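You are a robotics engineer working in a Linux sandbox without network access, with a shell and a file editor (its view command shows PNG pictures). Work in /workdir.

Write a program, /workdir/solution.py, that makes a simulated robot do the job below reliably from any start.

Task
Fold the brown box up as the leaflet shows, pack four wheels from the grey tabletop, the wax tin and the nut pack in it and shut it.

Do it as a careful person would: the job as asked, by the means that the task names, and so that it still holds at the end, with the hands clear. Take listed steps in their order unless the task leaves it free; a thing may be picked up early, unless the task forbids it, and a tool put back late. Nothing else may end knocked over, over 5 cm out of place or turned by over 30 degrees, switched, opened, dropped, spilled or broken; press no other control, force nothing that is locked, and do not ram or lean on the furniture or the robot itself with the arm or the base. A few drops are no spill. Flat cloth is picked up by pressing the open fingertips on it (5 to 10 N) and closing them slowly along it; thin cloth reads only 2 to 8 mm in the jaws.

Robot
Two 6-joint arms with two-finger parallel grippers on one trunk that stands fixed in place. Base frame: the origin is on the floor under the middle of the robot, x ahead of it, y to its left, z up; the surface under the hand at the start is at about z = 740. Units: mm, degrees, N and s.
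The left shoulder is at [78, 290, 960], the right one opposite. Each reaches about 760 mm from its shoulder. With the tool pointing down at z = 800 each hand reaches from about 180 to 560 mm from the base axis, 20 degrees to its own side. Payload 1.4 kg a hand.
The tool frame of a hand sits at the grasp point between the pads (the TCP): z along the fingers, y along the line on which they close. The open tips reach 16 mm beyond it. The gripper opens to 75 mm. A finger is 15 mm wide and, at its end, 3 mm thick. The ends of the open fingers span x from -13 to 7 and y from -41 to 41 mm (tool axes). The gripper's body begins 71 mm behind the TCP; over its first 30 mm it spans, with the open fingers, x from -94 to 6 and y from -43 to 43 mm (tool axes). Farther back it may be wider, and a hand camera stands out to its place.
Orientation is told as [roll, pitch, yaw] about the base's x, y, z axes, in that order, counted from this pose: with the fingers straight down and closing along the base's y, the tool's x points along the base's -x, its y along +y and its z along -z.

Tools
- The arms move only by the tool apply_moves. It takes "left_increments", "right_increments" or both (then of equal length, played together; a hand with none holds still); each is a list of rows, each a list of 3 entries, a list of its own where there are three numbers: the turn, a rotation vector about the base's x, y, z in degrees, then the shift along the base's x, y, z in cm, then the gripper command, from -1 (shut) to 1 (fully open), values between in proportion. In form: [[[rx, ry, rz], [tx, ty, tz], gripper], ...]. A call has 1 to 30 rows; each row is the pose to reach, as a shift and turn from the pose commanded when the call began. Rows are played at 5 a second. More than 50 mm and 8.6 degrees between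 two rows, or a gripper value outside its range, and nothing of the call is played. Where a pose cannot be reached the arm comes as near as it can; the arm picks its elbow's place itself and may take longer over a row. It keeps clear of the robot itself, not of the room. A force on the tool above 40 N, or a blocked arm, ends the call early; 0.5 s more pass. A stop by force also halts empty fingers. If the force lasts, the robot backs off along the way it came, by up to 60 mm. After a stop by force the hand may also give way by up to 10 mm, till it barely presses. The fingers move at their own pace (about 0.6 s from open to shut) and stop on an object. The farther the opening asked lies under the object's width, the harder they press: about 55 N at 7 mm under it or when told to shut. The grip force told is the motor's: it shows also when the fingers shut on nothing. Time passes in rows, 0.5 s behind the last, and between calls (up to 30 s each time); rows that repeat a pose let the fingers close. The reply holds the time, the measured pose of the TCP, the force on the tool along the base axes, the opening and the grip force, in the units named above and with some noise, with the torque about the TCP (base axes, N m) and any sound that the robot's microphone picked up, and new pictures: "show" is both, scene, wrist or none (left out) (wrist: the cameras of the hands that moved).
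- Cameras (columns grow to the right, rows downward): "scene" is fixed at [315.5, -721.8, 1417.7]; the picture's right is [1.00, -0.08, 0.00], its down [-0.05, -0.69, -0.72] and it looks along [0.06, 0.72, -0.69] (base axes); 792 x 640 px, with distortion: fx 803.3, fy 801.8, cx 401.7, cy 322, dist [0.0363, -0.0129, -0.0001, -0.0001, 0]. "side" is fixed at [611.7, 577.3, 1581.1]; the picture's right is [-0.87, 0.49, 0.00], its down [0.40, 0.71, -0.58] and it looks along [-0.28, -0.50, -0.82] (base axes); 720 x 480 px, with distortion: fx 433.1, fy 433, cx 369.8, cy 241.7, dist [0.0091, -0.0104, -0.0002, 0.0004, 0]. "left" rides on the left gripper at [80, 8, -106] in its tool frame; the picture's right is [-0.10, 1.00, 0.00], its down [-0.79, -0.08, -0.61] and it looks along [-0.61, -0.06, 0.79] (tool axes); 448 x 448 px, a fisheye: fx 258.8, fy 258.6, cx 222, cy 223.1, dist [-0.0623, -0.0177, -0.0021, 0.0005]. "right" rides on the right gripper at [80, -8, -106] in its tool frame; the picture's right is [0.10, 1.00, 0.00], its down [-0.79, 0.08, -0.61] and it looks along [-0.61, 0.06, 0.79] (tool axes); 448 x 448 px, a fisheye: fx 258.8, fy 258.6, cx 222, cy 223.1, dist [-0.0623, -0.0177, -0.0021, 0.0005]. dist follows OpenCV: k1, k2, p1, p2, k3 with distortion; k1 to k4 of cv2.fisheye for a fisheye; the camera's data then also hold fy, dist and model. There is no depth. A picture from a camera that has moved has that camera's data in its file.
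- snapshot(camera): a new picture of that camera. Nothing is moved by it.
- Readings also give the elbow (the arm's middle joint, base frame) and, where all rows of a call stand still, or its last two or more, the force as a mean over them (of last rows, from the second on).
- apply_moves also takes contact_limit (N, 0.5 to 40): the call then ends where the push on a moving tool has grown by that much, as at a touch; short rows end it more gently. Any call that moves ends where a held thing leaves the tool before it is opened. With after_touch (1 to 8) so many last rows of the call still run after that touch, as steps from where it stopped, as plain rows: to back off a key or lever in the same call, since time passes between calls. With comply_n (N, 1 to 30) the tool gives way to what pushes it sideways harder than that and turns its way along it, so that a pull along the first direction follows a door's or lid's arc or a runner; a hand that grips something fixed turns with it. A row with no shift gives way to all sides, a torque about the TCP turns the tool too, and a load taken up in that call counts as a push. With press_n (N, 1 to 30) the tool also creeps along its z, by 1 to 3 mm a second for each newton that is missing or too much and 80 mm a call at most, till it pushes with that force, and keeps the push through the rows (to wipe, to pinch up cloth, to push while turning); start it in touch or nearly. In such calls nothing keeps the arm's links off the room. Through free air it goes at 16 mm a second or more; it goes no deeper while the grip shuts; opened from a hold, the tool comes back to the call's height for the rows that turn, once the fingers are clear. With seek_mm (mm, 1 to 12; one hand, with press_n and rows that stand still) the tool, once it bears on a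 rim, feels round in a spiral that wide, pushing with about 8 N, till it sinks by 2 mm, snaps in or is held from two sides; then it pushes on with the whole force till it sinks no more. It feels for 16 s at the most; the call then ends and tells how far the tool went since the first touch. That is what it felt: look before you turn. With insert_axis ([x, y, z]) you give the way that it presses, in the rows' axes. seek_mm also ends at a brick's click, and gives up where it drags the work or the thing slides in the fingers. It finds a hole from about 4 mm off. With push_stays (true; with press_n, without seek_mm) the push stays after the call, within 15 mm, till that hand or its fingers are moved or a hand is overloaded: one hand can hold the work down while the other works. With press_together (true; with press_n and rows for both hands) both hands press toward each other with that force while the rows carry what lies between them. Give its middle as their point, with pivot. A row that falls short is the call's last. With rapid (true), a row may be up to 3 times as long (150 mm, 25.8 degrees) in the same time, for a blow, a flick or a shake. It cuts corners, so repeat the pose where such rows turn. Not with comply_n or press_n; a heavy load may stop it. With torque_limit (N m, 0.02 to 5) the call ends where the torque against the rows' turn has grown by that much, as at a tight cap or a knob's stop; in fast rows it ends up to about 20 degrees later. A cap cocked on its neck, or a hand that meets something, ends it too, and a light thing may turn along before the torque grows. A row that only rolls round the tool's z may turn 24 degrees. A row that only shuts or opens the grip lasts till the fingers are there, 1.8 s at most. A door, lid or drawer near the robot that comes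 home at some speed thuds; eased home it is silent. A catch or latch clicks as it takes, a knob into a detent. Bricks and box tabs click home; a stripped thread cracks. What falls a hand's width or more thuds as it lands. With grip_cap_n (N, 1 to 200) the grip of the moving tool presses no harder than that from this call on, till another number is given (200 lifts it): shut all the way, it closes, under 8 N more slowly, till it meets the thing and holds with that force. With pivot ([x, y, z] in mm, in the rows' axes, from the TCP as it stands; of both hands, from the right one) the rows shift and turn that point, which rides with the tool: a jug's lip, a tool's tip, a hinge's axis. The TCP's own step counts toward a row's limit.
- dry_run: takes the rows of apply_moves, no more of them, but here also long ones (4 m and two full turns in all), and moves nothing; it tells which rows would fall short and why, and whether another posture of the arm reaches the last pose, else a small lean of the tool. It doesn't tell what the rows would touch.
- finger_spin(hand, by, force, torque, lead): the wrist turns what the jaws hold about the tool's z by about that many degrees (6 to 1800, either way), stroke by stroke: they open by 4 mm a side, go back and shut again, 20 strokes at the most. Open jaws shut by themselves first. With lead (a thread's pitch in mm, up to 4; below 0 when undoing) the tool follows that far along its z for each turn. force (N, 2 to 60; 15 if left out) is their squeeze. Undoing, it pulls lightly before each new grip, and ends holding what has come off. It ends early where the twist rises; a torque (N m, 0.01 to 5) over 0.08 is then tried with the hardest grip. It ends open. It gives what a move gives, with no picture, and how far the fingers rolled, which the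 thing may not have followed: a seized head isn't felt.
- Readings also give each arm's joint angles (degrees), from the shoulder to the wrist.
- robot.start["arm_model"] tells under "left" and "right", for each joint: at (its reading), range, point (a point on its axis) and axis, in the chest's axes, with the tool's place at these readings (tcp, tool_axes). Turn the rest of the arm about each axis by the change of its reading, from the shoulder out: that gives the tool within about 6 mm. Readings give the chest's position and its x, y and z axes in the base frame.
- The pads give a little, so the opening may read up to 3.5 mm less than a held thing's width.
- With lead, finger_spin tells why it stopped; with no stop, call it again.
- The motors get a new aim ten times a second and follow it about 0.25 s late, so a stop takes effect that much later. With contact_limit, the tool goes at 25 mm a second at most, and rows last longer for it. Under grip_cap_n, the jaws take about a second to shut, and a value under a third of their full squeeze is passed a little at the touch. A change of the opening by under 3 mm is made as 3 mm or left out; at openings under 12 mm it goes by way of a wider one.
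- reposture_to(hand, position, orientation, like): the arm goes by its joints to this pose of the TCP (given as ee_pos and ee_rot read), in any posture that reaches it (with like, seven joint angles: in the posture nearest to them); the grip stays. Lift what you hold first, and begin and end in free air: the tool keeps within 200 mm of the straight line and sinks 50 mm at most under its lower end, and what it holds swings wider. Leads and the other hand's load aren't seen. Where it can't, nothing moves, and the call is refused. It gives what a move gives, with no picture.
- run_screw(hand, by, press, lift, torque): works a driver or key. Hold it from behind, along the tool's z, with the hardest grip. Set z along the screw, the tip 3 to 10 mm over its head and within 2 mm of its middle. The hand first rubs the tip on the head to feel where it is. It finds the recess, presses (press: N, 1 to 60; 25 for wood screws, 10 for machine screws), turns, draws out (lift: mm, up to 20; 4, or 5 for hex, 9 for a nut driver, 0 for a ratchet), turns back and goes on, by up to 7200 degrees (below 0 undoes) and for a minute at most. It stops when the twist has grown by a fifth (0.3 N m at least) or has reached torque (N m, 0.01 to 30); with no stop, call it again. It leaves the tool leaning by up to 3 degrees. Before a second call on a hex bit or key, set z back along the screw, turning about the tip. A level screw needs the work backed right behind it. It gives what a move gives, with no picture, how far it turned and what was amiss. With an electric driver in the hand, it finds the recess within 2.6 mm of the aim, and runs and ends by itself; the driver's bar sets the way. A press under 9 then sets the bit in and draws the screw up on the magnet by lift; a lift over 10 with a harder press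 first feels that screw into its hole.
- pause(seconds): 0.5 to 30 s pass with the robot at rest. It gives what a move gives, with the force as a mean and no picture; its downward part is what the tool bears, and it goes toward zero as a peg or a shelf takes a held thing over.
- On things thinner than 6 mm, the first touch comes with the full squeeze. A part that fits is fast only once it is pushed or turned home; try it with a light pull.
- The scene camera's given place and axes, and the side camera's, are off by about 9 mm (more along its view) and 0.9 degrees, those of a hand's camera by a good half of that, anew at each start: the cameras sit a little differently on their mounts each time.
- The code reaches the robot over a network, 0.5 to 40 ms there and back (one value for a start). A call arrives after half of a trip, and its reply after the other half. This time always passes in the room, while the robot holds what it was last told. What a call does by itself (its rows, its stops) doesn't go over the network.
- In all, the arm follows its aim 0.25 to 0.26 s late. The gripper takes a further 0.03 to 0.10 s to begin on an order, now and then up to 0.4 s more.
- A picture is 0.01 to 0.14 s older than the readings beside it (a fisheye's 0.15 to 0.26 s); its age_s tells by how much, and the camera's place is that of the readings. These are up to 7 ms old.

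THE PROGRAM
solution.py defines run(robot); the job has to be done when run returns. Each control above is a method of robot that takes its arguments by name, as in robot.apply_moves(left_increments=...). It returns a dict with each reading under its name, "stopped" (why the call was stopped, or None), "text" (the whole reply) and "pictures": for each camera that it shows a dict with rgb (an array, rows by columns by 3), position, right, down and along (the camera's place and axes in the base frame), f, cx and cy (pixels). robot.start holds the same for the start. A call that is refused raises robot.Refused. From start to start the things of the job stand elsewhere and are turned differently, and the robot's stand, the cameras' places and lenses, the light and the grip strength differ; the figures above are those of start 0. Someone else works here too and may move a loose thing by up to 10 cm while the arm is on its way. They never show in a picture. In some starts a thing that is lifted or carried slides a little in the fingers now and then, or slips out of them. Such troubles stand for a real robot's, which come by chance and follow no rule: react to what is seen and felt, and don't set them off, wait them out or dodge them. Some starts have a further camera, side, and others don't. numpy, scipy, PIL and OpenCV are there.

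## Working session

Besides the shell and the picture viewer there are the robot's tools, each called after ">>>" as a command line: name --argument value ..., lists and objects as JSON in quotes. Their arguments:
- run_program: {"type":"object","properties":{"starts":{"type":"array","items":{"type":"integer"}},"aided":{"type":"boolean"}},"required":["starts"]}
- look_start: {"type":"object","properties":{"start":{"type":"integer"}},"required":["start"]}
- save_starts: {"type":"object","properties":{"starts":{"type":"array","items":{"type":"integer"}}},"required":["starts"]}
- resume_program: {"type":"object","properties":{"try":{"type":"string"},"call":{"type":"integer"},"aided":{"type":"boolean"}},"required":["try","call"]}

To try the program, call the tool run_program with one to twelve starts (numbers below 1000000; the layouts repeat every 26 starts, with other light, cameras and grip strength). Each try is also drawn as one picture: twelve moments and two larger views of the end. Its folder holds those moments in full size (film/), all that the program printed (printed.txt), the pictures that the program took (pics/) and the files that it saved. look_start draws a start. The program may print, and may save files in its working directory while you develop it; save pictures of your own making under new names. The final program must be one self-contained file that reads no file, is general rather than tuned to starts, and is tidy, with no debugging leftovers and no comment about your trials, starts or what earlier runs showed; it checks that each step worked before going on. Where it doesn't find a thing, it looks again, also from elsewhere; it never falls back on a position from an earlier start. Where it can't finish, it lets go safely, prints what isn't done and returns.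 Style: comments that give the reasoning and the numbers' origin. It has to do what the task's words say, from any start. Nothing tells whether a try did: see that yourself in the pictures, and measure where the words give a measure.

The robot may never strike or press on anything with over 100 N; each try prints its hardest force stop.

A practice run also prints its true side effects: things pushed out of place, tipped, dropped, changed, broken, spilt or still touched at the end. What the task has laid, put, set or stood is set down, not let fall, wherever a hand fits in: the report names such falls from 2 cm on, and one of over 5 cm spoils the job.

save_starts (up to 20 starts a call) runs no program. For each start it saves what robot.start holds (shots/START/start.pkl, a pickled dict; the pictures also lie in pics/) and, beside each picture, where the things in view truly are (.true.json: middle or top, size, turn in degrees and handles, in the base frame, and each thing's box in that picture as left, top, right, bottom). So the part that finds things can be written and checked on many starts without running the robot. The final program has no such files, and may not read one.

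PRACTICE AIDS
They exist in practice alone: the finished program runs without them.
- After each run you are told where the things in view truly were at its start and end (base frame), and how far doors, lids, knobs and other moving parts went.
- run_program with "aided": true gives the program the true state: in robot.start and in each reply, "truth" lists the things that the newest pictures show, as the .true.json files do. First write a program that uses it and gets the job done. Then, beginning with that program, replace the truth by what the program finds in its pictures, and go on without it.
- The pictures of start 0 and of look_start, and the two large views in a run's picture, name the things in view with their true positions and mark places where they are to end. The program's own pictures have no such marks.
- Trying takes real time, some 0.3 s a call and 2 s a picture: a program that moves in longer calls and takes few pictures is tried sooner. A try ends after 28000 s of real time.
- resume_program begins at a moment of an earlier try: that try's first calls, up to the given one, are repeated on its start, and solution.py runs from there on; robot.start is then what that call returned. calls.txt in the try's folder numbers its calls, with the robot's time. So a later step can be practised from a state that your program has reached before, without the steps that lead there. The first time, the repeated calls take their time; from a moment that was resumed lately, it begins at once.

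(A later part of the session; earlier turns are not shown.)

```bash
cd /workdir && cat src/c_move.py src/d_work.py
```

```text
# ---------------------------------------------------------------- moving the hands

class Aim:
    """Where a hand is truly to be: a point of the tool at a place, pushing with a force (N) there."""

    def __init__(self, place, rot, opening, point=(0, 0, 0), push=(0, 0, 0)):
        self.place, self.rot, self.opening = A(place, float), rot, opening
        self.point, self.push = A(point, float), A(push, float)

    @property
    def tcp(self):
        return self.place - self.rot @ self.point

    def but(self, shift=(0, 0, 0), **changes):
        fields = dict(place=self.place + shift, rot=self.rot, opening=self.opening, point=self.point, push=self.push)
        return Aim(**{**fields, **changes})

    def turned(self, vector, centre):
        swing = turn(vector)
        return self.but(place=centre + swing @ (self.place - centre), rot=swing @ self.rot)

    def toward(self, goal, share):
        start = self.tcp + self.rot @ goal.point
        return Aim(start + share * (goal.place - start), turn(share * turn_vector(goal.rot @ self.rot.T)) @ self.rot,
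                   self.opening + share * (goal.opening - self.opening), goal.point, self.push + share * (goal.push - self.push))


class Arm:
    """Turns true aims into commands: undoes the reading error, and leads by friction and by the push wanted."""

    def __init__(self, hand, belief, reply):
        self.hand, self.belief = hand, belief
        self.restart(reply, reply[hand + "_opening"])

    def restart(self, reply, opening):
        """At the start and after a stop the robot's command is where the arm stands."""
        self.command = read_pose(reply, self.hand)
        self.joints, self.lead = read_joints(reply, self.hand), np.zeros(6)
        self.aim = Aim(*self.true_pose(reply), opening)

    def true_pose(self, reply):
        joints = inverse(self.hand, *read_pose(reply, self.hand))
        joints = read_joints(reply, self.hand) if joints is None else joints
        return forward(self.hand, joints + self.belief.joint_error(self.hand))[:2]

    def joints_for(self, aim):
        joints = inverse(self.hand, aim.tcp, aim.rot)
        if joint_margin(joints) < -6:
            raise Unfinished(f"the {self.hand} hand does not reach {aim.tcp.round()}")
        return joints - self.belief.joint_error(self.hand)

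    def force_for(self, miss):
        """The push that it takes to move the aim's point so much farther against the joints' give."""
        _, _, pivots, axes = forward(self.hand, self.joints)
        levers = np.cross(axes, self.aim.place - pivots)
        return np.linalg.solve(levers.T @ (levers / JOINT_STIFFNESS[:, None]) / 1000, miss)

    def command_for(self, aim):
        joints = self.joints_for(aim)
        self.lead = np.clip(self.lead + 4 * (joints - self.joints), -JOINT_LAG, JOINT_LAG)
        self.joints, self.aim = joints, aim
        _, _, pivots, axes = forward(self.hand, joints + self.belief.joint_error(self.hand))
        torques = rows_dot(np.cross(aim.place - pivots, aim.push), axes) / 1000
        wanted = joints + self.lead + np.degrees(torques / JOINT_STIFFNESS)
        return forward(self.hand, np.clip(wanted, JOINT_RANGE[:, 0], JOINT_RANGE[:, 1]))[:2]


class Hands:
    def __init__(self, robot, belief):
        self.robot, self.belief, self.reply, self.trouble = robot, belief, robot.start, None
        self.arms = {hand: Arm(hand, belief, self.reply) for hand in SIGN}
        self.stopped = set()

    def aim(self, hand):
        return self.arms[hand].aim

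    def place(self, hand, point=(0, 0, 0)):
        """Where that point of the tool truly is now."""
        tcp, rot = self.arms[hand].true_pose(self.reply)
        return tcp + rot @ A(point, float)

    def move(self, paths, speed=60, rest=0, show="none", **options):
        """Take each hand through its aims, in step, at up to speed mm/s. Returns whether nothing stopped them."""
        rows = {hand: [] for hand in paths}
        longest = max(len(path) for path in paths.values())
        for k in range(longest):
            legs = {hand: (self.aim(hand), path[min(k, len(path) - 1)]) for hand, path in paths.items()}
            count = int(np.ceil(max(self.rows_needed(*leg, speed) for leg in legs.values())))
            for i in range(1, count + 1):
                for hand, (start, goal) in legs.items():
                    aim = start.toward(goal, i / count)
                    rows[hand].append((*self.arms[hand].command_for(aim), aim.opening))
        for hand in rows:
            rows[hand] += rows[hand][-1:] * rest
        return self.play(rows, show, options)

    @staticmethod
    def rows_needed(start, goal, speed):
        return max(1, np.linalg.norm(goal.tcp - start.tcp) / (speed / 5), np.linalg.norm(goal.push - start.push) / 5,
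                   np.linalg.norm(turn_vector(goal.rot @ start.rot.T)) / min(7, speed / 10), abs(goal.opening - start.opening) / 25)

    def play(self, rows, show, options):
        """Send the rows, split so that no step passes 50 mm or 8.6 degrees and no call has over 30."""
        fine, last = {hand: [] for hand in rows}, {hand: self.arms[hand].command for hand in rows}
        for k in range(len(next(iter(rows.values())))):
            steps = {hand: (rows[hand][k][0] - last[hand][0], turn_vector(rows[hand][k][1] @ last[hand][1].T)) for hand in rows}
            parts = 1 + int(max(max(np.linalg.norm(shift) / 45, np.linalg.norm(swing) / 8) for shift, swing in steps.values()))
            for hand, (shift, swing) in steps.items():
                fine[hand] += [(last[hand][0] + shift * i / parts, turn(swing * i / parts) @ last[hand][1], rows[hand][k][2])
                               for i in range(1, parts + 1)]
                last[hand] = rows[hand][k]
        total = len(next(iter(fine.values())))
        for first in range(0, total, 30):
            call = {}
            for hand in fine:
                tcp, rot = self.arms[hand].command
                call[hand + "_increments"] = [[turn_vector(r @ rot.T).tolist(), ((p - tcp) / 10).tolist(), float(np.clip(w / 37.5 - 1, -1, 1))]
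                                              for p, r, w in fine[hand][first:first + 30]]
                self.arms[hand].command = fine[hand][first:first + 30][-1][:2]
            self.reply = self.robot.apply_moves(**call, show=show if first + 30 >= total else "none", **options)
            short = [line for line in self.reply["text"].splitlines() if "out of reach" in line]
            self.trouble = self.reply["stopped"] or "; ".join(short)
            if self.trouble:
                self.stopped = set(SIGN)
                for hand, arm in self.arms.items():
                    arm.restart(self.reply, fine[hand][first][2] if hand in fine else arm.aim.opening)
                return False
        return True

    def restate(self, hand):
        """Rows count from the robot's command, which after a stop is known only roughly. A move by the joints,
        in free air and to where the hand is meant to be anyway, sets it exactly."""
        if hand in self.stopped:
            tcp, rot = self.arms[hand].command
            angles = Rotation.from_matrix(rot @ DOWN.T).as_euler("xyz", degrees=True)
            self.reply = self.robot.reposture_to(hand=hand, position=tcp.tolist(), orientation=angles.tolist(), like=self.reply[hand + "_joint angles"])
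            self.stopped.remove(hand)

    def look(self, names):
        """New views from these cameras, taken at rest."""
        views = []
        for name in names:
            if name not in self.reply["pictures"]:
                self.reply = {**self.reply, "pictures": {**self.reply["pictures"], **self.robot.snapshot(camera=name)["pictures"]}}
            if name in SIGN:
                self.belief.arm_has_moved(name, read_joints(self.reply, name))
            views.append(self.belief.view(name, self.reply))
        return views


def tool_axes(yaw=0.0, lean=(0, 0)):
    """Fingers down and turned by yaw, then the wrist leant by so many degrees toward +x and +y."""
    return turn([-lean[1], lean[0], 0]) @ turn(yaw * Z) @ DOWN


# ---------------------------------------------------------------- small moves and looks

TIP = A([0.0, 0.0, 15.7])           # the middle between the fingers' ends, in tool axes
HOME = {"left": A([290.0, 220.0, 960.0]), "right": A([290.0, -380.0, 960.0])}
HOLD = 16.0                         # N on the floor panel; twice what it takes to fold a wall
HAND_BALLS = len(hand_spheres(0)) + 5


def steps(first, last, size=10):
    return np.linspace(first, last, 2 + int(abs(last - first) / size))[1:]


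def heading(hand, place):
    """The direction from the shoulder to that place."""
    return np.degrees(np.arctan2(place[1] - 300 * SIGN[hand], place[0] - 60))


def leaning(yaw, lean):
    """Fingers down, the wrist leant toward the camera's side, and all turned by yaw. The jaws stay level."""
    return turn(yaw * Z) @ turn(-lean * Y) @ DOWN


class Worker:
    def __init__(self, robot):
        self.belief = Belief()
        self.hands = Hands(robot, self.belief)
        self.fixed_cameras = [name for name in robot.start["pictures"] if name not in SIGN]

    def at(self, place, rot, opening, point=TIP, push=(0, 0, 0), panel="floor", angle=None, folds=()):
        """An aim given in the flat blank's coordinates, carried along by that panel (folded to that angle)."""
        angles = {**self.belief.angles(), **dict(folds), **({} if angle is None else {panel: angle})}
        axes, shift = panel_frames(angles, *self.belief.box())[panel]
        return Aim(axes @ A(place, float) + shift, axes @ rot, opening, point, axes @ A(push, float))

    def way(self, vector):
        return self.belief.box()[0] @ A(vector, float)

    def angle(self, crease):
        return self.belief.angles()[crease]

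    def opening(self, hand):
        return self.hands.reply[hand + "_opening"]

    def miss(self, hand):
        """From where the hand is to where it is meant to be."""
        aim = self.hands.aim(hand)
        return aim.place - self.hands.place(hand, aim.point)

    def tightness(self, hand, aim, obstacles=np.zeros((0, 3)), room=0):
        """How much clearance a pose lacks: to the joints' ends, a stretched elbow, the robot's base (kept clear, by
        the readings, below x = 163 and z = 850), the leaflet's corner of the table, and the obstacles. 0 if all is free."""
        joints = inverse(hand, aim.tcp, aim.rot)
        if joints is None:
            return 999
        read = joints - self.belief.joint_error(hand)
        x, _, z, radius = arm_spheres(hand, read, aim.opening)[:HAND_BALLS].T
        base = (np.maximum(x - 163, z - 850) - radius).min()
        x, y, z, _ = arm_spheres(hand, joints, aim.opening)[:HAND_BALLS].T
        leaflet = (np.maximum(np.interp(y, [30, 130, 400], [600, 550, 490]) + 0.3 * (z - TABLE) - x, 30 - y) - radius).min()
        gap = (cdist(obstacles, np.c_[x, y, z]) - radius).min(initial=room)
        return np.maximum([3 * (10 - joint_margin(read)), 2 * (42 - joints[2]), 2 * (15 - base), (10 - leaflet) / 4, 3 * (room - gap)], 0).sum()

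    def go(self, hand, *aims, **options):
        self.both({hand: list(aims)}, **options)

    def both(self, paths, yielding=False, **options):
        """Card that yields between the jaws is taken for a lost load and stops the call: then go on to the last aims."""
        for _ in range(4):
            if self.hands.move(paths, **options):
                return
            if not (yielding and "left the tool" in self.hands.trouble):
                break
            paths = {hand: path[-1:] for hand, path in paths.items()}
        raise Unfinished("a move was stopped: " + self.hands.trouble)

    def travel(self, hand, goal, *then, height=None, **options):
        """Through free air by the joints, which never leaves the arm's reach. The way arches over the whole box,
        or else up to the height given and as much more as keeps the hand off the card."""
        card, start = rim_points(self.belief.frames()), self.hands.aim(hand)
        height = card[:, 2].max() + 70 if height is None else TABLE + height

        def gap(aim):
            balls = hand_spheres(aim.opening)
            return (cdist(card, balls[:, :3] @ aim.rot.T + aim.tcp) - balls[:, 3]).min()

        first, last = self.hands.arms[hand].joints_for(start), self.hands.arms[hand].joints_for(goal)
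        route, room = [], min(40, gap(start), gap(goal))
        for share in np.linspace(0, 1, 3 + int(np.abs(last - first).max() / 5))[1:-1]:
            tcp, rot = forward(hand, first + share * (last - first) + self.belief.joint_error(hand))[:2]
            aim = Aim(tcp, rot, start.opening + share * (goal.opening - start.opening))
            lift = max(0, min(height, *(end.tcp[2] + 2 * np.linalg.norm((tcp - end.tcp)[:2]) for end in (start, goal))) - tcp[2])
            lift += next((more for more in range(0, 130, 10) if gap(aim.but((lift + more) * Z)) >= room - 3), 0)
            while lift > 0 and joint_margin(inverse(hand, tcp + lift * Z, rot)) < 3:
                lift = max(0, lift - 5)
            route.append(aim.but(lift * Z))
        self.go(hand, *route, goal, *then, speed=200, **options)

    def draw_back(self, hand, distance=50, opening=None):
        """Take the push off, open to that width and draw back along the fingers."""
        aim = self.hands.aim(hand).but(push=0 * Z)
        aim = aim if opening is None else aim.but(opening=opening)
        self.go(hand, aim, *[aim] * (opening is not None), aim.but(-distance * aim.rot[:, 2]), speed=120, yielding=True)

    def go_home(self, hand):
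        if np.linalg.norm(self.hands.aim(hand).tcp - HOME[hand]) > 1:
            self.travel(hand, Aim(HOME[hand], DOWN, 75), grip_cap_n=200)
        self.hands.restate(hand)

    def withdraw(self, hand, distance=50, opening=None):
        self.draw_back(hand, distance, opening)
        self.go_home(hand)

    def let_go(self):
        """After a mishap: open a little, draw back along the fingers and go home, the right hand first."""
        for hand in ("right", "left"):
            for _ in range(3):
                try:
                    if np.linalg.norm(self.hands.aim(hand).tcp - HOME[hand]) > 30:
                        self.draw_back(hand, 60, min(75, self.opening(hand) + 20))
                    self.go_home(hand)
                    break
                except Unfinished as trouble:
                    print(f"while the {hand} hand let go, {trouble}")

    def touch(self, hand, aim):
        """Come down on the aim's place and only then push: a blow at speed would stop the arm."""
        free = aim.but(push=0 * Z)
        self.travel(hand, free.but(70 * Z), free.but(12 * Z))
        self.go(hand, free.but(-4 * Z), speed=20)
        self.go(hand, aim.but(-Z))

    # ----- looking

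    def look_from(self, hand, aim, **options):
        self.travel(hand, aim, rest=2, show="wrist", **options)
        return self.hands.look([hand])[0]

    def look_at(self, hand, target, height=170):
        """Point the fingers at the target from the shoulder's side, as near as the box and the other hand allow."""
        other, yaw = OTHER[hand], heading(hand, target)
        obstacles = np.vstack([rim_points(self.belief.frames()), arm_spheres(other, self.hands.arms[other].joints, 75)[:, :3]])
        aims = [Aim(target, leaning(yaw + more, lean), 75, (height + rise) / cos(lean) * Z)
                for rise in (0, 60, 120) for more in (0, 35, -35) for lean in (22, 8, 35)]
        return self.look_from(hand, min(aims, key=lambda aim: self.tightness(hand, aim, obstacles, 60)))

    def observe(self, hands=(), creases=(), moved=(8, 3)):
        """Find the box anew with the fixed cameras and with these hands, which are free."""
        views = self.hands.look(self.fixed_cameras)
        for hand in hands:
            views.append(self.look_at(hand, self.belief.box()[1]))
            self.go_home(hand)
        self.belief.box_may_have_moved(*moved)
        return self.belief.track(views, creases)

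    def survey(self):
        """Find the flat blank, and measure each arm's errors on it in three postures."""
        self.both({hand: [Aim([330, s * 150, 980], tool_axes(-s * 20), 75)] for hand, s in SIGN.items()}, speed=150, rest=2, show="both")
        views = self.hands.look(SIGN)
        for view in views:
            self.belief.measure_fingertips(view)
            self.go_home(view.name)
        views += self.hands.look(self.fixed_cameras)
        self.belief.assume_box(400, 0, 0, 30, 6)        # the search goes out from the middle of the table
        if self.belief.track(views, distance=300, angle=60) < 0.5:
            raise Unfinished("the flat box was not found")
        for hand, s in SIGN.items():
            for place, yaw, lean in (((60, s * 20, 110), -s * 60, (0, 0)), ((50, s * 90, 90), s * 20, (0, s * 25)), ((110, s * 40, 130), 0, (-15, 0))):
                aim = self.at(place, tool_axes(yaw, lean), 75, (0, 0, 0))
                inward = -turn(heading(hand, aim.place) * Z) @ X
                aims = [aim.but(shift * inward) for shift in range(0, 300, 20)]
                view = self.look_from(hand, min(aims, key=lambda aim: self.tightness(hand, aim)))
                self.belief.measure_fingertips(view)
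                self.belief.fit([view])
            self.go_home(hand)
```

```bash
cd /workdir && cat src/e_pack.py src/g_job.py dev/dbg.py
```

```text
# ---------------------------------------------------------------- moving the wheels, the tin and the pack

HOVER = 70 * Z          # a thing lifted so far clears the walls by 20 mm
GRIP_LEAN = 20          # a finger has one straight and one 45 degree edge; leant so, it is narrow both ways
PARKING_LEANS = (GRIP_LEAN, 32, -8)     # more for a thing far off, less for one by the robot's base
# Beside the room that the box sweeps while it is folded, and within easy reach.
PARKING = {"left": [(x, y) for x in range(290, 451, 20) for y in range(240, 401, 20) if x + y / 4 <= 510],
           "right": [(x, y) for x in range(335, 436, 20) for y in range(-490, -409, 20)]}
# In the box (inside: x -73.5 to 77, y +-110): the wings need 6 mm along the sides, the flap 4 mm along the front
# wall, and a finger 15 mm beside each thing. Name, x, y and the hand's yaw.
PACKING = [("wheel", 36, -58, 0), ("wheel", -32, -58, 0), ("wheel", 36, 58, 0), ("wheel", -32, 58, 0),
           ("wax tin", -27, 0, 90), ("nut pack", 36, 0, 90)]


def gripping(place, yaw, lean, opening):
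    """The fingers' ends 9 mm above the underside of a thing that stands there."""
    rot = leaning(yaw, lean)
    return Aim(place, rot, opening, TIP - 9 * rot[2])


def in_the_way(thing):
    x, y, _ = thing.place
    return y < 225 if KINDS[thing.name].hand == "left" else y > np.interp(x, [400, 480], [-380, -420])


class Packer(Worker):
    def in_box(self, place):
        rot, origin = self.belief.box()
        return (place - origin) @ rot

    def sight(self, views):
        return [thing for view in views for name in KINDS for thing in find_things(view, name)]

    def search(self, hand, enough):
        """Look over that hand's side of the table, from one place after another, till enough is seen."""
        s, things = SIGN[hand], []
        for x, y in ((400, 250 * s - 50), (300, 300 * s - 50), (520, 200 * s - 50), (380, -30), (400, 420 * s)):
            things += self.sight([self.look_at(hand, A([x, y, TABLE]), 220)])
            if not enough(merged(things)):
                things += self.sight(self.hands.look(self.fixed_cameras))
            if enough(merged(things)):
                return merged(things)
        raise Unfinished(f"not all things for the {hand} hand were found")

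    def obstacles(self, things, but):
        rims = [thing.rim() for thing in things if np.linalg.norm(thing.place - but.place) > 25]
        return np.vstack([rim_points(self.belief.frames()), *rims])

    def plan_grip(self, thing, things, leans, lengthwise=False):
        """The tightness, yaw and lean of the roomiest grip on a thing."""
        hand, (length, width, _) = KINDS[thing.name].hand, KINDS[thing.name].size
        natural, obstacles = heading(hand, thing.place), self.obstacles(things, thing)
        yaws = np.arange(0, 360, 10) if length == width else thing.yaw + 90 + np.arange(0, 360, 180 if lengthwise else 90)
        opening = 75 if np.abs(self.in_box(thing.place)[:2] / [HALF_X, HALF_Y]).max() > 1 else length + 12
        return min((self.tightness(hand, gripping(thing.place, yaw, lean, opening), obstacles, 10) + (1 - cos(yaw - natural)) + abs(lean - GRIP_LEAN) / 10, yaw, lean, opening)
                   for yaw in yaws for lean in leans)

    def pick(self, thing, things, leans, lengthwise=False):
        """Hover over a thing, look again and take it. Returns the hand's lean, and its yaw less the thing's."""
        hand, size = KINDS[thing.name].hand, KINDS[thing.name].size
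        for _ in range(3):
            _, yaw, lean, opening = self.plan_grip(thing, things, leans, lengthwise)
            seen = self.sight([self.look_from(hand, gripping(thing.place, yaw, lean, opening).but(HOVER), height=100)])
            near = [other for other in seen if other.name == thing.name and np.linalg.norm(other.place - thing.place) < 40]
            if not near:
                raise Unfinished(f"the {thing.name} is no longer where it was seen")
            expected, thing, things = thing, merged(near)[0], merged(seen + things)
            swing = 0 if size[0] == size[1] else (thing.yaw - expected.yaw + 90) % 180 - 90
            if np.linalg.norm(thing.place - expected.place) < 15 and abs(swing) < 15 and thing.doubt < 5:
                break
        grip = gripping(thing.place, yaw + swing, lean, opening)
        self.go(hand, grip.but(35 * Z), speed=100)
        self.go(hand, grip, speed=30, rest=1)
        if self.miss(hand)[2] < -5:
            raise Unfinished(f"a finger landed on something beside the {thing.name}")
        self.go(hand, grip.but(opening=0), grip_cap_n=25, rest=5)
        self.go(hand, grip.but(HOVER, opening=0), speed=100)
        if not size[1] - 7 < self.opening(hand) < size[0] + 3:
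            raise Unfinished(f"the {thing.name} is not between the jaws")
        return lean, yaw + swing - thing.yaw

    def set_down(self, hand, aim):
        """Lower what the hand holds till it stands, and leave it. Returns how much too high it stood."""
        self.go(hand, aim.but(HOVER), aim.but(35 * Z), speed=100)
        self.go(hand, aim.but(-2 * Z), speed=30, rest=1)
        short, free = -self.miss(hand)[2], aim.but(place=self.hands.place(hand, aim.point), opening=self.opening(hand) + 10)
        self.go(hand, free, rest=2)
        self.go(hand, free.but(HOVER), speed=100, rest=2, show="wrist")
        return short

    def park(self, thing, things):
        """Move a thing to the nearest free place at the side. The pack is left lengthwise between the jaws of an unturned hand."""
        hand, (length, width, _) = KINDS[thing.name].hand, KINDS[thing.name].size
        others = A([other.place for other in things if other is not thing] + [np.zeros(3)])
        places = np.insert(A(PARKING[hand], float), 2, TABLE, axis=1)
        place = places[np.argmin(np.linalg.norm(places - thing.place, axis=1) + 20 * np.maximum(90 - cdist(places, others).min(1), 0))]
        lean, twist = self.pick(thing, things, PARKING_LEANS)
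        best = heading(hand, place) + (0 if length == width or abs(sin(twist)) > 0.7 else 90)
        aims = [gripping(place, best + more, lean, 75) for more in sorted(range(-120, 121, 15), key=abs)]
        aim = min(aims, key=lambda aim: self.tightness(hand, aim, self.obstacles(things, thing), 10)).but(opening=0)
        self.travel(hand, aim.but(HOVER), height=100)
        self.set_down(hand, aim)

    def clear_table(self):
        """Put the things aside that lie where the box is folded, or so far off that the hand must lean to reach them."""
        for hand in SIGN:
            names = [name for name, kind in KINDS.items() if kind.hand == hand]
            for _ in range(12):
                things = self.search(hand, lambda seen: sum(thing.name in names for thing in seen) == sum(KINDS[name].count for name in names))
                awkward = [thing for thing in things if thing.name in names and (in_the_way(thing) or self.plan_grip(thing, [], [GRIP_LEAN], True)[0] > 10)]
                if not awkward:
                    break
                try:
                    self.park(min(awkward, key=lambda thing: self.plan_grip(thing, things, PARKING_LEANS)[0]), things)
                except Unfinished as trouble:
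                    self.recover(trouble)
            else:
                raise Unfinished("the table could not be cleared for folding")
            self.go_home(hand)

    def recover(self, trouble):
        print("trying again, since", trouble)
        self.let_go()

    def is_packed(self, thing, number=None):
        """Whether it lies at one of the places meant for its kind, or at that one."""
        return any(name == thing.name and np.linalg.norm(self.in_box(thing.place)[:2] - [x, y]) < 12
                   for name, x, y, _ in (PACKING if number is None else PACKING[number:number + 1]))

    def pack_one(self, number):
        name, x, y, yaw = PACKING[number]
        hand = KINDS[name].hand

        def loose(things):
            return [thing for thing in things if thing.name == name and not self.is_packed(thing)]

        things = self.search(hand, loose)
        cost, thing = min(((self.plan_grip(thing, things, [GRIP_LEAN], True)[0], thing) for thing in loose(things)), key=lambda pair: pair[0])
        if cost > 40:
            self.park(thing, things)
            return False
        self.pick(thing, things, [GRIP_LEAN], True)
        aim = gripping(self.at((x, y, CARD), DOWN, 0).place, self.belief.x[YAW] + yaw, GRIP_LEAN, 0)
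        view = self.look_from(hand, aim.but(HOVER), height=100)
        self.belief.box_may_have_moved(2, 0.5)
        self.belief.track([view])
        # The thing may have slid in the fingers: aim with its middle as the camera sees it now.
        expected = self.hands.place(hand, aim.point)
        slid = [held.place - expected for held in find_things(view, name, expected[2]) if held.doubt < 4 and np.linalg.norm(held.place - expected) < 20]
        aim = aim.but(place=self.at((x, y, CARD), DOWN, 0).place, point=aim.point + sum(slid[:1], np.zeros(3)) @ aim.rot)
        short = self.set_down(hand, aim)
        return short < 12 and any(self.is_packed(thing, number) for thing in self.sight(self.hands.look([hand])))

    def pack(self):
        for number, (name, _, _, _) in enumerate(PACKING):
            self.go_home(OTHER[KINDS[name].hand])
            for _ in range(5):
                try:
                    if self.pack_one(number):
                        break
                except Unfinished as trouble:
                    self.recover(trouble)
            else:
                raise Unfinished(f"a {name} could not be packed")
        self.go_home("right")


# ---------------------------------------------------------------- the job

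PACKING_PLACE = (370, -20, -40)     # the lid points away from both hands' ways into the box
SHUTTING_PLACE = (425, -25, -116)   # the front wall faces the left hand and the lid the right


class Job(Folder, Packer):
    def attempt(self, step, done, creases=(), tries=4):
        """Do a step, which begins and ends with the hands clear, and look. Do it again while it isn't done."""
        for _ in range(tries):
            if done():
                return
            try:
                step()
            except Unfinished as trouble:
                self.recover(trouble)
            self.observe(SIGN, creases)
        if not done():
            raise Unfinished(f"it did not work in {tries} tries")

    def fold(self, step, least):
        """A step that is to leave these creases folded by at least so much."""
        self.attempt(step, lambda: all(self.angle(name) >= angle for name, angle in least.items()), list(least))

    def bring(self, pose):
        self.attempt(lambda: self.move_box(pose), lambda: self.is_near(pose))

    def plan(self):
        """The steps in the leaflet's order."""
        yield "find the flat box", self.survey
        yield "make room for folding", self.clear_table
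        yield "slide the flat box into place", lambda: self.attempt(self.drag_blank, lambda: self.is_near(WORK_PLACE))
        yield "fold the right side up", lambda: self.fold(self.fold_right_side, {"right side": 72, "right back ear": -20})
        yield "fold the left side up", lambda: self.fold(self.fold_left_side, {"left side": 72})
        for side in ("right", "left"):
            yield f"fold the {side} front ear in", lambda side=side: self.fold(lambda: self.fold_ear(side, "front"), {side + " front ear": 70})
        yield "fold and lock the front wall", lambda: self.fold(self.fold_front_wall, {"front wall": 80, "wall top": 60, "inner wall": 60})
        for side in ("right", "left"):
            yield f"fold the {side} back ear in", lambda side=side: self.fold(lambda: self.fold_ear(side, "back"), {side + " back ear": 70})
        yield "raise the back wall and the lid", lambda: self.fold(self.raise_lid, {"back wall": 22})
        for side in ("right", "left"):
            yield f"fold the {side} wing", lambda side=side: self.fold(lambda: self.fold_wing(side), {side + " lid wing": 78})
        yield "fold the lid's flap", lambda: self.fold(self.fold_flap, {"lid flap": 55})
        yield "turn the box for packing", lambda: self.bring(PACKING_PLACE)
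        yield "pack the wheels, the wax tin and the nut pack", self.pack
        yield "turn the box for shutting", lambda: self.bring(SHUTTING_PLACE)
        yield "shut the lid", lambda: self.fold(self.shut_lid, {"back wall": 80, "lid": 80})

# ======== dev helpers
import pickle, time, sys, traceback
np.set_printoptions(precision=1, suppress=True, linewidth=200)
SHORT={'right side':'sR','left side':'sL','right front ear':'feR','left front ear':'feL','right back ear':'beR','left back ear':'beL','front wall':'F','wall top':'T','inner wall':'I','back wall':'B','lid':'L','right lid wing':'wR','left lid wing':'wL','lid flap':'fl'}
def finger_edges(opening):
    behind = np.arange(0, 66, 1.5); thick = np.interp(behind, [0, 25, 65], [3, 6.5, 23])
    return np.vstack([np.c_[x + 0 * behind, s * (opening / 2 + y * thick), TIP[2] - behind] for x in (6.7, -13 - behind) for y in (0, 1) for s in (1, -1)])
def truth(reply):
    out={}
    for t in reply.get('truth',[]):
        if t['name']=='brown box': out['box']=(*t['centre'],(t['yaw']+270)%360-180,t['tilt'])
        elif 'now' in t: out[t['name'][10:]]=t['now']
    T={t['name'][10:]:t for t in reply.get('truth',[])}
    if 'box' in out and not out['box'][4] and 'back wall' not in out:
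        Q=turn(out['box'][3]*Z); o=A(out['box'][:3]); loc=lambda p:(A(p)-o)@Q-[81.5,0,.5]
        if 'lid' in T: p=loc(T['lid']['pivot']); out['back wall']=np.degrees(np.arctan2(p[2],p[0]))
    return out
def tstr(reply):
    return ' '.join('%s=%s'%(SHORT.get(k,k), ('%.0f'%v) if k!='box' else ','.join('%.0f'%a for a in v)) for k,v in truth(reply).items() if k=='box' or abs(v)>=1.5 and not(k in QUIET and abs(v-90)<8))
def odd(r):
    return [l[:200] for l in r['text'].split('\n') if l.strip() and not l.startswith(('time','left_','right_','left joints','right joints','chest','truth')) and 'png' not in l and 'icture' not in l]
fmt=lambda v:','.join('%.0f'%x for x in v)
FAKE=False; QUIET=(); STATE=None; TRACE={}; STOP=None
SKIP=('go','roll','pinch','travel','draw_back','braced','follow','both','touch','withdraw','go_home','look_from','<lambda>','<listcomp>')
class Spy:
    "passes calls on; keeps the newest truth and counts the calls"
    def __init__(s,robot): s.r=robot; s.start=robot.start; s.Refused=robot.Refused; s.t={}; s.things=[]; s.when=None
    def __getattr__(s,name):
        def call(**kw):
            r=getattr(s.r,name)(**kw)
            if r.get('pictures') and r.get('truth'):
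                s.t.update(truth(r)); s.things=[t for t in r['truth'] if t['name'] in KINDS]
            return r
        return call
class Dev(Job):
    trace=0
    def __init__(s,robot,state=None):
        robot=robot if FAKE else Spy(robot)
        Job.__init__(s,robot); s.r=robot; s.b=s.belief; s.h=s.hands; s.n=0
        if state:
            s.b.__dict__.update(state['b']); s.__dict__.update(state.get('j',{})); s.h.stopped=set(state.get('stopped',()))
            for h in SIGN:
                a=s.h.arms[h]; a.command,a.joints,a.lead,d=state[h]; a.aim=Aim(**d)
    def state(s):
        return {'b':s.b.__dict__,'stopped':s.h.stopped,'j':{k:v for k,v in s.__dict__.items() if k not in('r','b','h','belief','hands','trace','n')},**{h:(a.command,a.joints,a.lead,a.aim.__dict__) for h,a in s.h.arms.items()}}
    def save(s,name):
        if FAKE: return
        s.h.reply=s.r.pause(seconds=0.5); pickle.dump(s.state(),open(name+'.pkl','wb')); print('SAVED',name,'t',s.h.reply['time'])
    def rep(s,h,tag=''):
        Q,o=s.b.box(); a=s.h.aim(h); r=s.h.reply
        print(tag,h[0],fmt((a.place-o)@Q),'d',fmt((s.h.place(h,a.point)-a.place)@Q),'F',fmt(A(r[h+'_ft_force'])@Q),'w%.0f'%r[h+'_opening'],tstr(r) if r['pictures'] else '', *odd(r))
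    def log(s):
        s.n+=1; pickle.dump((s.b.__dict__,s.h.reply),open('log%02d.pkl'%s.n,'wb'))
    def both(s,paths,**kw):
        f=sys._getframe(1)
        while f.f_code.co_name in SKIP: f=f.f_back
        trace=TRACE.get(f.f_code.co_name,s.trace)
        if trace>1 and kw.get('show','none')=='none': kw['show']='scene' if trace==2 else 'both'
        err=None
        try: Job.both(s,paths,**kw)
        except Unfinished as e: err=e
        if FAKE:
            s.r.report(s,paths,f)
            if err: raise err
            return
        if trace>1: s.log()
        if trace or err or odd(s.h.reply):
            for h in list(paths)[:1 if trace else 2]: s.rep(h,'  %d %s:%d'%(s.n,f.f_code.co_name[:10],f.f_lineno))
        if err: raise err
    def go_home(s,hand):
        stopped=hand in s.h.stopped
        if stopped and not FAKE:
            s.h.stopped.remove(hand); Job.go_home(s,hand); s.h.stopped.add(hand); m=s.miss(hand)
            if np.linalg.norm(m)>3: print('  resync',hand,m)
        Job.go_home(s,hand)
    def observe(s,*a,**k):
        x=s.b.x.copy(); before=s.b.angles()
        if not FAKE: s.r.t={}; s.h.reply={**s.h.reply,'pictures':{}}
        track=s.b.track
        def spy(views,*aa,**kk):
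            if not FAKE:
                s.n+=1; pickle.dump((dict(x=s.b.x,cov=s.b.cov),[{k:v for k,v in w.__dict__.items() if k in('name','picture','joints','opening','mount')} for w in views],s.b.table_colours,s.r.t),open('obs%02d.pkl'%s.n,'wb'))
                return track(views,*aa,**kk)
            return 1
        s.b.track=spy
        try: sh=Job.observe(s,*a,**k)
        finally: del s.b.track
        if FAKE: return sh
        t=s.r.t; an=s.b.angles()
        print(' ',s.n,'OBS',fmt(x[POSE]),'->',fmt(s.b.x[POSE]),'err',s.b.x[POSE]-A(t['box'])[[0,1,3]] if 'box' in t else None,'%.0f%%'%(100*sh),
              ' '.join('%s=%.0f/%s'%(SHORT[k],an[k],'%.0f'%t[k] if k in t else '?') for k in an if (k in t and abs(t[k]-an[k])>4) or abs(before[k]-an[k])>4 or k in (a[1] if len(a)>1 else ())))
        return sh
    def pick(s,thing,things,*a):
        if not FAKE: print('  pick',thing.name,fmt(thing.place[:2]),fmt(s.plan_grip(thing,things,*a)))
        return Job.pick(s,thing,things,*a)
    def set_down(s,hand,aim):
        short=Job.set_down(s,hand,aim)
        if not FAKE and s.r.things:
            t=min(s.r.things,key=lambda t:np.linalg.norm(A(t['centre'][:2])-aim.place[:2]))
            print('  set',t['name'],fmt(aim.place[:2]),'err',fmt(A(t['centre'][:2])-aim.place[:2]),'z',t['centre'][2],'tilt',t['tilt'],'short %.1f'%short,'slid',fmt(aim.point-gripping(Z,0,20,0).point))
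        return short
def run(robot):
    d=Dev(robot,STATE); first=STATE['j']['stage'] if STATE else 0; t0=time.time()
    for i,(name,step) in enumerate(d.plan()):
        if i<first: continue
        if STOP is not None and i>=STOP: break
        d.stage=i
        if i>first: d.save('s%d'%i)
        print('== %d %s (real %.0f)'%(i,name,time.time()-t0))
        try: step()
        except Unfinished as e:
            print('FAILED',name,e); d.let_go(); return
        except Exception:
            traceback.print_exc(file=sys.stdout); print('FAILED',name); return
        if i==0 and not FAKE: print('  box',d.b.x[POSE],'true',d.r.t.get('box'),'errors',d.b.joint_error('left'),d.b.joint_error('right'))
    d.stage=i+(STOP is None); d.save('s%d'%d.stage); print('ALL DONE')
```

```bash
cd /workdir && cat src/f_fold.py
```

```text
# ---------------------------------------------------------------- folding

WORK_PLACE = (385, -55, 0)          # x, y, yaw: both hands reach all round a box here, and stay clear of the leaflet
WRIST_TILT = {"left": 28, "right": 14}      # toward the robot: lets the wrist lean far over the box


def easy_axes(hand, place, yaw=0.0, outward=0.0):
    """Fingers down, but leant toward the shoulder where the arm would else be stretched out."""
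    inward = unit([60 - place[0], 300 * SIGN[hand] - place[1]])
    for lean in range(0, 50, 5):
        rot = tool_axes(yaw, lean * inward + [0, SIGN[hand] * outward])
        joints = inverse(hand, place - rot @ TIP, rot)
        if joints is not None and joints[2] > 45:
            break
    return rot


class Folder(Worker):
    def press(self, hand, x, y, force=HOLD):
        """Hold the box down with shut fingers."""
        spot = self.at((x, y, CARD), DOWN, 0, push=-force * Z)
        spot = spot.but(rot=easy_axes(hand, spot.place, outward=22))
        self.touch(hand, spot.but(point=TIP + X * (6.7 if spot.rot[2, 0] < 0 else -13)))

    def braced(self, hand, *aims, hold=-HOLD * Z, **options):
        """Move one hand while the other, which holds the box, leans against its push."""
        holder = self.hands.aim(OTHER[hand])
        paths = {hand: list(aims)}
        if hold is not None:
            paths[OTHER[hand]] = [holder.but(push=hold - aim.push * [1, 1, 0]) for aim in aims]
        self.both(paths, **options)

    def follow(self, hand, aims, most=14, **options):
        """Go through the aims against springy card, adding to their push what each miss shows to be lacking."""
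        extra = np.zeros(3)
        for aim in aims:
            for _ in range(4):
                push = aim.push + extra
                push *= min(1, most / (np.linalg.norm(push) + 1e-9))
                self.braced(hand, aim.but(push=push), yielding=True, **options)
                extra = push - aim.push + np.clip(0.7 * self.hands.arms[hand].force_for(self.miss(hand)), -2, 2)
                if np.linalg.norm(self.miss(hand)) < 6:
                    break

    def pinch(self, hand, what, thickness=CARD, anchor=True):
        """Shut the jaws, check that they hold card, and take the place where the hand has come to rest as its aim."""
        aim = self.hands.aim(hand).but(opening=0)
        self.go(hand, aim, rest=3, yielding=True)
        if not 0.3 * thickness < self.opening(hand) < thickness + 3:
            raise Unfinished(f"the {hand} hand missed the {what}")
        if anchor:
            self.go(hand, aim.but(place=self.hands.place(hand, aim.point)))

    def roll(self, hand, crease, start, end, push=-3 * Z, **options):
        """Swing the pinched card about its crease. The slight push keeps the crease on the table."""
        axes, shift = self.belief.frames()[crease]
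        axis, pivot = axes @ PANELS[crease].axis, axes @ PANELS[crease].pivot + shift
        aim = self.hands.aim(hand).but(push=push)
        self.go(hand, *[aim.turned(axis * (angle - start), pivot) for angle in steps(start, end)], **options)

    # ----- moving the box

    def is_near(self, pose, distance=18, angle=5):
        return (np.abs(self.belief.x[POSE] - pose) < [distance, distance, angle]).all()

    def carry_box(self, hand, pose, push=0 * Z):
        """Slide the box to that x, y and yaw with the hand that holds it."""
        change = pose - self.belief.x[POSE]
        aim, middle = self.hands.aim(hand).but(push=push), self.belief.box()[1]
        self.go(hand, *[aim.turned(change[2] * share * Z, middle).but(share * change * [1, 1, 0]) for share in steps(0, 1, 0.13)], rest=1)
        self.belief.x[POSE] += change

    def drag_blank(self):
        """The open fingertips hold better on the card than the card on the table (friction 0.55), so they can slide and turn it."""
        middle = self.at((0, 0, CARD), DOWN, 75).place
        hand = "right" if middle[1] < 0 else "left"
        spot = Aim(middle, leaning(heading(hand, middle), 15), 75, TIP + 6.7 * X, -9 * Z)
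        way = (WORK_PLACE - self.belief.x[POSE]) * [1, 1, 0]
        self.touch(hand, spot)
        self.carry_box(hand, WORK_PLACE, spot.push + 0.55 * 9 * way / max(np.linalg.norm(way), 25))
        self.go(hand, self.hands.aim(hand).but(place=self.hands.place(hand, spot.point), push=spot.push))
        self.withdraw(hand)

    def tip_box(self, hand, angle, x):
        """Pitch the box about a line across it, by the pinched wall. Returns the aims that lower it again."""
        aim = self.hands.aim(hand).but(push=0 * Z)
        aims = [aim.turned(self.way(Y) * a, self.at((x, 0, 0), DOWN, 0).place) for a in np.linspace(0, angle, 4)]
        self.go(hand, *aims, rest=1)
        return aims[::-1]

    def hold_front(self, flipped, y, height=16):
        """The double front wall is a rigid handle for the whole box. The wrist's range lets the left hand
        hold it at yaws of 60 to -55 degrees, and flipped at -20 to -200."""
        grip = self.at((-HALF_X + CARD, y, height), tool_axes(90 if flipped else -90), 40)
        self.travel("left", grip.but(70 * Z), grip.but(40 * Z), height=125)
        self.go("left", grip)
        self.pinch("left", "front wall", 10)

    def take_box_to(self, pose):
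        """Bring the box there and go on holding it, bearing down as if on the floor panel behind the front wall."""
        if self.belief.x[YAW] > -30:
            self.hold_front(False, 25)
            self.carry_box("left", (350, 15, -50))
            self.withdraw("left", 70, 35)
            self.observe(["left"])
        self.hold_front(True, -68)
        self.carry_box("left", pose)
        self.observe(["right"])

    def bear_down(self):
        """The hand on the front wall presses as if on the floor panel behind it."""
        aim, spot = self.hands.aim("left"), self.at((-35, -25, 16), DOWN, 0).place
        self.go("left", aim.but(place=spot, point=(spot - aim.tcp) @ aim.rot, push=-HOLD * Z))

    # ----- the sides

    def side_pinch(self, side, angle, opening, x=0, depth=25, tilt=None):
        """The fingers astride a side wall, their ends so far down from its upper edge."""
        s = SIGN[side]
        rot = turn(-s * 90 * X) @ turn(-(WRIST_TILT[side] if tilt is None else tilt) * Y) @ DOWN
        return self.at((x, s * (HALF_Y + WALL - depth), CARD / 2), rot, opening, panel=side + " side", angle=angle)

    def take_side(self, side, **where):
        self.travel(side, self.side_pinch(side, None, 36, depth=-25, **where))
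        self.go(side, self.side_pinch(side, None, 36, **where))
        self.pinch(side, side + " side")

    def set_side(self, side, start):
        """Card keeps about 0.6 of the angle to which it was held, so the wall is folded over till its ears touch."""
        self.roll(side, side + " side", start, 140, rest=40)
        self.roll(side, side + " side", 140, 85, 0 * Z)
        self.withdraw(side, opening=30)
        self.belief.assume_crease(side + " side", 82, 3)

    def lift_back_ear(self):
        """No finger gets under flat card. But a finger's corner, pushed on the cut edge of the small
        back ear, lifts it by friction; the ear then stays up by some 20 degrees."""
        rot = turn(14.6 * Z) @ turn(12 * X) @ turn(-5 * Y) @ DOWN        # one corner of one finger leads
        corner, edge, out = A([6.7, -20, 15.7]), A([124.2, -154, 0]), A([0.447, -0.894, 0])

        def on_ear(gap, push, angle=0, rise=0):
            aim = self.at(edge + gap * out, DOWN, 40, corner, push, "right back ear", angle)
            return aim.but(rise * Z, rot=self.way(rot))

        self.travel("right", on_ear(10, 0 * Z, rise=40), on_ear(6, 0 * Z, rise=8))
        self.go("right", on_ear(3, -Z), speed=25)
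        self.go("right", on_ear(-3, -5.5 * out - Z), speed=10)
        self.go("right", *[on_ear(-3, -5.5 * out + Z * min(2, a / 12), a, 1.5 + min(4, a / 6)) for a in steps(0, 48, 8)], speed=50, rest=8)
        self.go("right", self.hands.aim("right").but(self.way([6, -25, -5]), push=0 * Z))
        self.belief.assume_crease("right back ear", 20, 8)

    def raise_right_side(self):
        """The lower finger goes under the raised ear. Shutting the jaws on it swings the side up."""
        rot, corner = turn(45 * X) @ DOWN, A([6.7, -27.5, 15.7])
        self.travel("right", self.at((104, -178, 30), rot, 55, corner), self.at((104, -170, 6), rot, 55, corner), height=40)
        self.go("right", self.at((104, -146, 5), rot, 55, corner), speed=30)
        self.go("right", self.at((104, -142, 7), rot, 40, A([6.7, -20, 15.7])), self.side_pinch("right", 45, 0, 111, 22, 0), speed=30, yielding=True)
        self.pinch("right", "right back ear")
        self.withdraw("left")
        self.roll("right", "right side", 45, 90, rest=8)
        self.roll("right", "right side", 90, 50, 0 * Z)
        self.draw_back("right", opening=30)
        self.belief.assume_crease("right side", 45, 6)
        self.belief.assume_crease("right back ear", 5, 8)

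    def fold_right_side(self):
        if self.angle("right side") < 25:
            self.press("left", 0, 20)
            if self.angle("right back ear") < 15:
                self.lift_back_ear()
            self.raise_right_side()
            self.observe(["right"], ["right side"])
        self.take_side("right")
        self.set_side("right", self.angle("right side"))

    def raise_left_side(self):
        """The right hand tips the blank's front up, so that the left hand's lower finger gets under the left side."""
        self.take_side("right")
        if not self.is_near(WORK_PLACE):
            self.carry_box("right", WORK_PLACE)
            self.observe(["left"])
        lower = self.tip_box("right", 10, 150)
        rot, corner = self.way(np.eye(3)).T @ self.side_pinch("left", 45, 0).rot, A([6.7, 37.5, 15.7])
        self.travel("left", self.at((-45, 215, 60), rot, 75, corner), self.at((-45, 190, 7), rot, 75, corner))
        self.go("left", self.at((-45, 140, 6), rot, 75, corner))
        self.go("right", *lower)
        self.go("left", self.side_pinch("left", 45, 0, -35), speed=30, yielding=True)
        self.pinch("left", "left side")
        self.withdraw("right", opening=30)
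        self.belief.assume_crease("left side", 45, 6)

    def fold_left_side(self):
        if self.angle("left side") < 25:
            self.raise_left_side()
        else:
            self.take_side("left")
        self.set_side("left", self.angle("left side"))

    # ----- the ears

    def fold_ear(self, side, end):
        """The inner finger sweeps the ear round, then the jaws fold it nearly flat against its wall."""
        s, name = SIGN[side], f"{side} {end} ear"
        ahead = 1 if end == "back" else -1
        if end == "back" and not self.is_near((345, -85, 0), 25, 8):
            self.hold_front(False, 25)
            self.carry_box("left", (345, -85, 0))
            self.withdraw("left", 70, 35)
            self.observe(SIGN)
        rot = self.side_pinch(side, None, 0, tilt=10 if end == "back" else 5).rot

        def against(angle, opening, gap=0):
            # A finger touches the ear's upper edge 15 mm behind its end, with its straight or its sloping side.
            point = (6.7 if end == "back" else -28, -s * (opening / 2 + 2), 0.7)
            return self.at((ahead * (78.5 + 40), s * 159, -2 - gap), DOWN, opening, point, panel=name, angle=angle).but(rot=rot)

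        def closing(angle):
            return against(angle, min(70, 6 + 40 * sin(angle) + (162 - angle)))

        start = self.angle(name)
        self.press(OTHER[side], 10, -s * 50, 10)
        self.travel(side, against(start, 70, 12).but(45 * Z), against(start, 70, 12), height=130)
        self.go(side, *[against(a, 70) for a in steps(start, 130)], *map(closing, steps(130, 162)), speed=80, rest=25, yielding=True)
        self.go(side, *map(closing, steps(162, 80)), speed=120, yielding=True)
        self.go(side, self.hands.aim(side).but(45 * Z), speed=120)
        self.belief.assume_crease(name, 86, 6)
        self.withdraw(OTHER[side])
        self.go_home(side)

    # ----- the front wall

    def on_front_flap(self, wall, top, inner, lean, opening, force, reach=172, y=25):
        """The left hand's farther fingertip on the outside of the inner wall, with the three creases at these angles."""
        axes, shift = panel_frames({"front wall": wall, "wall top": top, "inner wall": inner})["inner wall"]
        corner = np.interp(wall + top + inner, [160, 200], [3, 0])
        return self.at(axes @ A([-reach, y, 0]) + shift, tool_axes(-90, (-lean, 0)), opening, (0, opening / 2 + corner, TIP[2]), force * axes[:, 2])

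    def raise_front_wall(self):
        self.take_side("right", x=15, tilt=-20)
        self.roll("right", "right side", self.angle("right side"), 93, 0 * Z)
        self.belief.assume_crease("right side", 92, 2)
        self.carry_box("right", (430, -70, -50))
        self.observe(["left"])
        held = self.hands.aim("right")
        self.tip_box("right", 9, 150)
        low = self.at((-155, 25, 14), tool_axes(-90, (-45, 0)), 0)
        self.travel("left", low.but(self.way([-50, 0, 60])), low.but(self.way([-45, 0, 3])))
        self.go("left", low)
        under = self.on_front_flap(14, 7, 6, 45, 0, 2.5, 152)
        self.both({"right": [held.but(push=-5 * Z - under.push * [1, 1, 0])], "left": [under]}, speed=40)
        self.braced("left", under)
        self.braced("left", *[self.on_front_flap(angle, 8, 7, 45, max(0, angle - 45), 3.5, 158) for angle in steps(14, 88)])
        for name, angle in (("front wall", 89), ("wall top", 6), ("inner wall", 5), ("left front ear", 90), ("right front ear", 90)):
            self.belief.assume_crease(name, angle, 3)
        self.belief.box_may_have_moved(6, 2)
        self.belief.fit(self.hands.look([*self.fixed_cameras, "left"]))

    def roll_front_wall(self):
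        def bent(bend):
            top = min(max(bend - 15, bend / 2), 98)
            lean = np.interp(bend, [20, 45, 80, 110, 125], [45, 35, 18, 5, 0])
            tip = self.on_front_flap(90, top, bend - top, lean, 0, 0, 173)
            span = (tip.place - self.at((-HALF_X - CARD / 2, 0, 0), DOWN, 0).place) @ self.way(X)
            aim = self.on_front_flap(90, top, bend - top, lean, span / cos(lean) + np.interp(bend, [30, 85, 110], [30, 5, 0]),
                                     np.interp(bend, [12, 36], [3, 7]), 173)
            return aim.but(push=aim.push + self.way(X) * max(0, 3.5 - aim.push @ self.way(X)))

        def astride(opening, height, down):
            return self.at((-HALF_X - CARD / 2, 25, height), tool_axes(-90), opening, (0, -opening / 2, TIP[2]), (2, 0, -down))

        self.roll("right", "right side", 93, 89, -5 * Z)
        self.follow("left", map(bent, range(12, 121, 12)))
        self.follow("left", [astride(36, 24, 8), astride(32, 15, 8)], most=18)
        for opening in (24, 16, 0):
            self.braced("left", astride(max(opening, 9), 17, 4).but(opening=opening), yielding=True, rest=3)
        aim = self.hands.aim("left")
        self.go("left", aim, grip_cap_n=14, rest=5, yielding=True)
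        self.go("left", aim.but(push=-28 * Z), rest=8, yielding=True)
        self.go("left", aim.but(push=-2 * Z), grip_cap_n=200, rest=2, yielding=True)
        for name, angle in (("front wall", 90), ("wall top", 85), ("inner wall", 95), ("right side", 88), ("left side", 88)):
            self.belief.assume_crease(name, angle, 2)

    def fold_front_wall(self):
        self.raise_front_wall()
        self.roll_front_wall()
        self.withdraw("right", opening=30)
        self.draw_back("left", 70, 35)
        self.touch("left", self.at((-HALF_X + CARD, 0, WALL + CARD), DOWN, 0, TIP - 3 * X, -26 * Z))
        self.go("left", self.hands.aim("left"), rest=15)
        self.withdraw("left")

    # ----- the lid

    def flap_pinch(self, opening, wall, flap, tilt=20, push=(0, 0, 0)):
        """The right hand's fingers astride the flap's free edge; the push is given in the lid's axes."""
        along, across = A([-cos(tilt), sin(tilt), 0]), A([-sin(tilt), -cos(tilt), 0])
        folds = {"back wall": wall, "lid flap": flap}
        aim = self.at((303, -10, CARD / 2), np.c_[across, np.cross(along, across), along], opening, panel="lid flap", folds=folds)
        return aim.but(push=self.way(turn(-wall * Y) @ A(push, float)))

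    def raise_lid(self):
        """Tipping the box lifts the lid's end to where it can be pinched. A pull along the lid keeps its
        own crease straight, so that only the back wall's folds."""
        self.take_box_to((365, 0, -80))
        lower = self.tip_box("left", -21, -HALF_X)
        edge = self.at((-HALF_X, 0, 0), DOWN, 0).place
        first = self.flap_pinch(75, -3, 12).turned(self.way(Y) * -21, edge)
        self.travel("right", first.but(-60 * first.rot[:, 2]), first, height=200)
        self.pinch("right", "lid flap")
        self.both({"left": lower[1:], "right": [self.flap_pinch(0, wall, 12).turned(self.way(Y) * (wall - 21), edge) for wall in (7, 14, 21)]})
        self.bear_down()
        self.go("right", *[self.flap_pinch(0, wall, 18 - wall / 3, push=(4, 0, 1.8)) for wall in steps(21, 91)], speed=100, rest=25, yielding=True)
        self.go("right", *[self.flap_pinch(0, wall, 0) for wall in steps(91, 42)], speed=100, yielding=True)
        self.belief.assume_crease("back wall", 35, 5)
        self.belief.assume_crease("lid", 0, 3)
        self.belief.assume_crease("lid flap", 0, 5)
        self.withdraw("right", 50, 40)
        self.withdraw("left", 70, 35)

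    def fold_wing(self, side):
        """The fingers come along the crease from the lid's free end, so that a roll of the wrist folds the wing."""
        s, name, tilt = SIGN[side], side + " lid wing", 10
        along, across = A([-cos(tilt), -s * sin(tilt), 0]), A([sin(tilt), -s * cos(tilt), 0])

        def astride(angle, opening, folds={"back wall": 55}):
            return self.at((247, s * 132, CARD / 2), np.c_[across, np.cross(along, across), along], opening, (6.7, 0, TIP[2]),
                           panel=name, angle=angle, folds=folds)

        self.take_box_to((490, -27, -112) if side == "right" else (450, -15, -127))
        self.bear_down()
        start = max(35, self.angle(name))
        first = astride(start, 70, {}).but(rot=astride(start, 70, {"back wall": 53, "lid": 0}).rot)
        self.travel("right", first.but(-95 * first.rot[:, 2]), first, height=280)
        self.pinch("right", name, anchor=False)
        self.go("right", *[astride(angle, 0) for angle in steps(start, 160)], rest=40, yielding=True)
        self.go("right", *[astride(angle, 0) for angle in steps(160, 90)], yielding=True)
        self.belief.assume_crease(name, 90, 4)
        self.withdraw("right", 70, 30)
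        self.withdraw("left", 70, 35)

    def fold_flap(self, most=125):
        self.take_box_to((385, -15, -75))
        self.bear_down()
        wall, start = self.angle("back wall"), max(5, self.angle("lid flap"))
        first = self.flap_pinch(50, wall, start, 40)
        self.travel("right", first.but(-60 * first.rot[:, 2]), first, height=280)
        self.pinch("right", "lid flap", anchor=False)
        self.go("right", *[self.flap_pinch(0, max(wall - angle / 3, 32), angle, 40) for angle in steps(start, most)], rest=20, yielding=True)
        self.go("right", *[self.flap_pinch(0, wall, 0.56 * most, 40)], yielding=True)
        self.belief.assume_crease("lid flap", 0.57 * most, 5)
        self.withdraw("right", 60, 30)
        self.withdraw("left", 70, 35)

    def move_box(self, pose):
        """With the fingers' ends above what lies in the box."""
        self.hold_front(True, -30, 33)
        self.carry_box("left", pose)
        self.withdraw("left", 60, 35)

    def shut_lid(self):
        def shoehorn(lean):
            return self.at((-HALF_X - CARD / 2, -45, WALL + CARD), tool_axes(180, (-lean, 0)), 30, (-7, 0, TIP[2]), (0, 0, -20))

        def on_lid(wall, lid, force, gap=0):
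            aim = self.at((131.3 + 75, 55, -gap), DOWN, 0, TIP - 3 * X, (0, 0, force), "lid", lid, {"back wall": wall})
            return aim.but(rot=self.way(turn(12 * Z) @ tool_axes(90, (np.interp(wall + lid, [33, 90, 180], [78, 52, 25]), 0))))

        self.touch("left", shoehorn(35))
        wall, lid = self.angle("back wall"), self.angle("lid")
        first = on_lid(wall, lid, 0, 15)
        self.travel("right", first.but(-90 * first.rot[:, 2]), first, height=110)
        self.go("right", *[on_lid(wall + share * (90 - wall), lid, 2.7 * share) for share in steps(0, 1, 0.17)])
        self.follow("right", [on_lid(90, angle, min(4.5, 2.5 + angle / 15)) for angle in (15, 30, 40, 48, 56, 63) if angle > lid], most=9, hold=None)
        self.go("left", *map(shoehorn, (25, 15, 5, -2)), rest=2)
        self.follow("right", [on_lid(90, 74, 5)], most=9, hold=None)
        self.go("right", on_lid(90, 80, 7))
        self.go("left", shoehorn(15), shoehorn(35))
        self.go("left", shoehorn(35).but(self.way([-25, 0, 12]), push=0 * Z))
        self.withdraw("left", 40)
        self.go("right", on_lid(90, 90, 14), rest=25)
        self.belief.assume_crease("back wall", 88, 3)
        self.belief.assume_crease("lid", 92, 3)
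        self.belief.assume_crease("lid flap", 88, 2)
        self.withdraw("right", 60)
```

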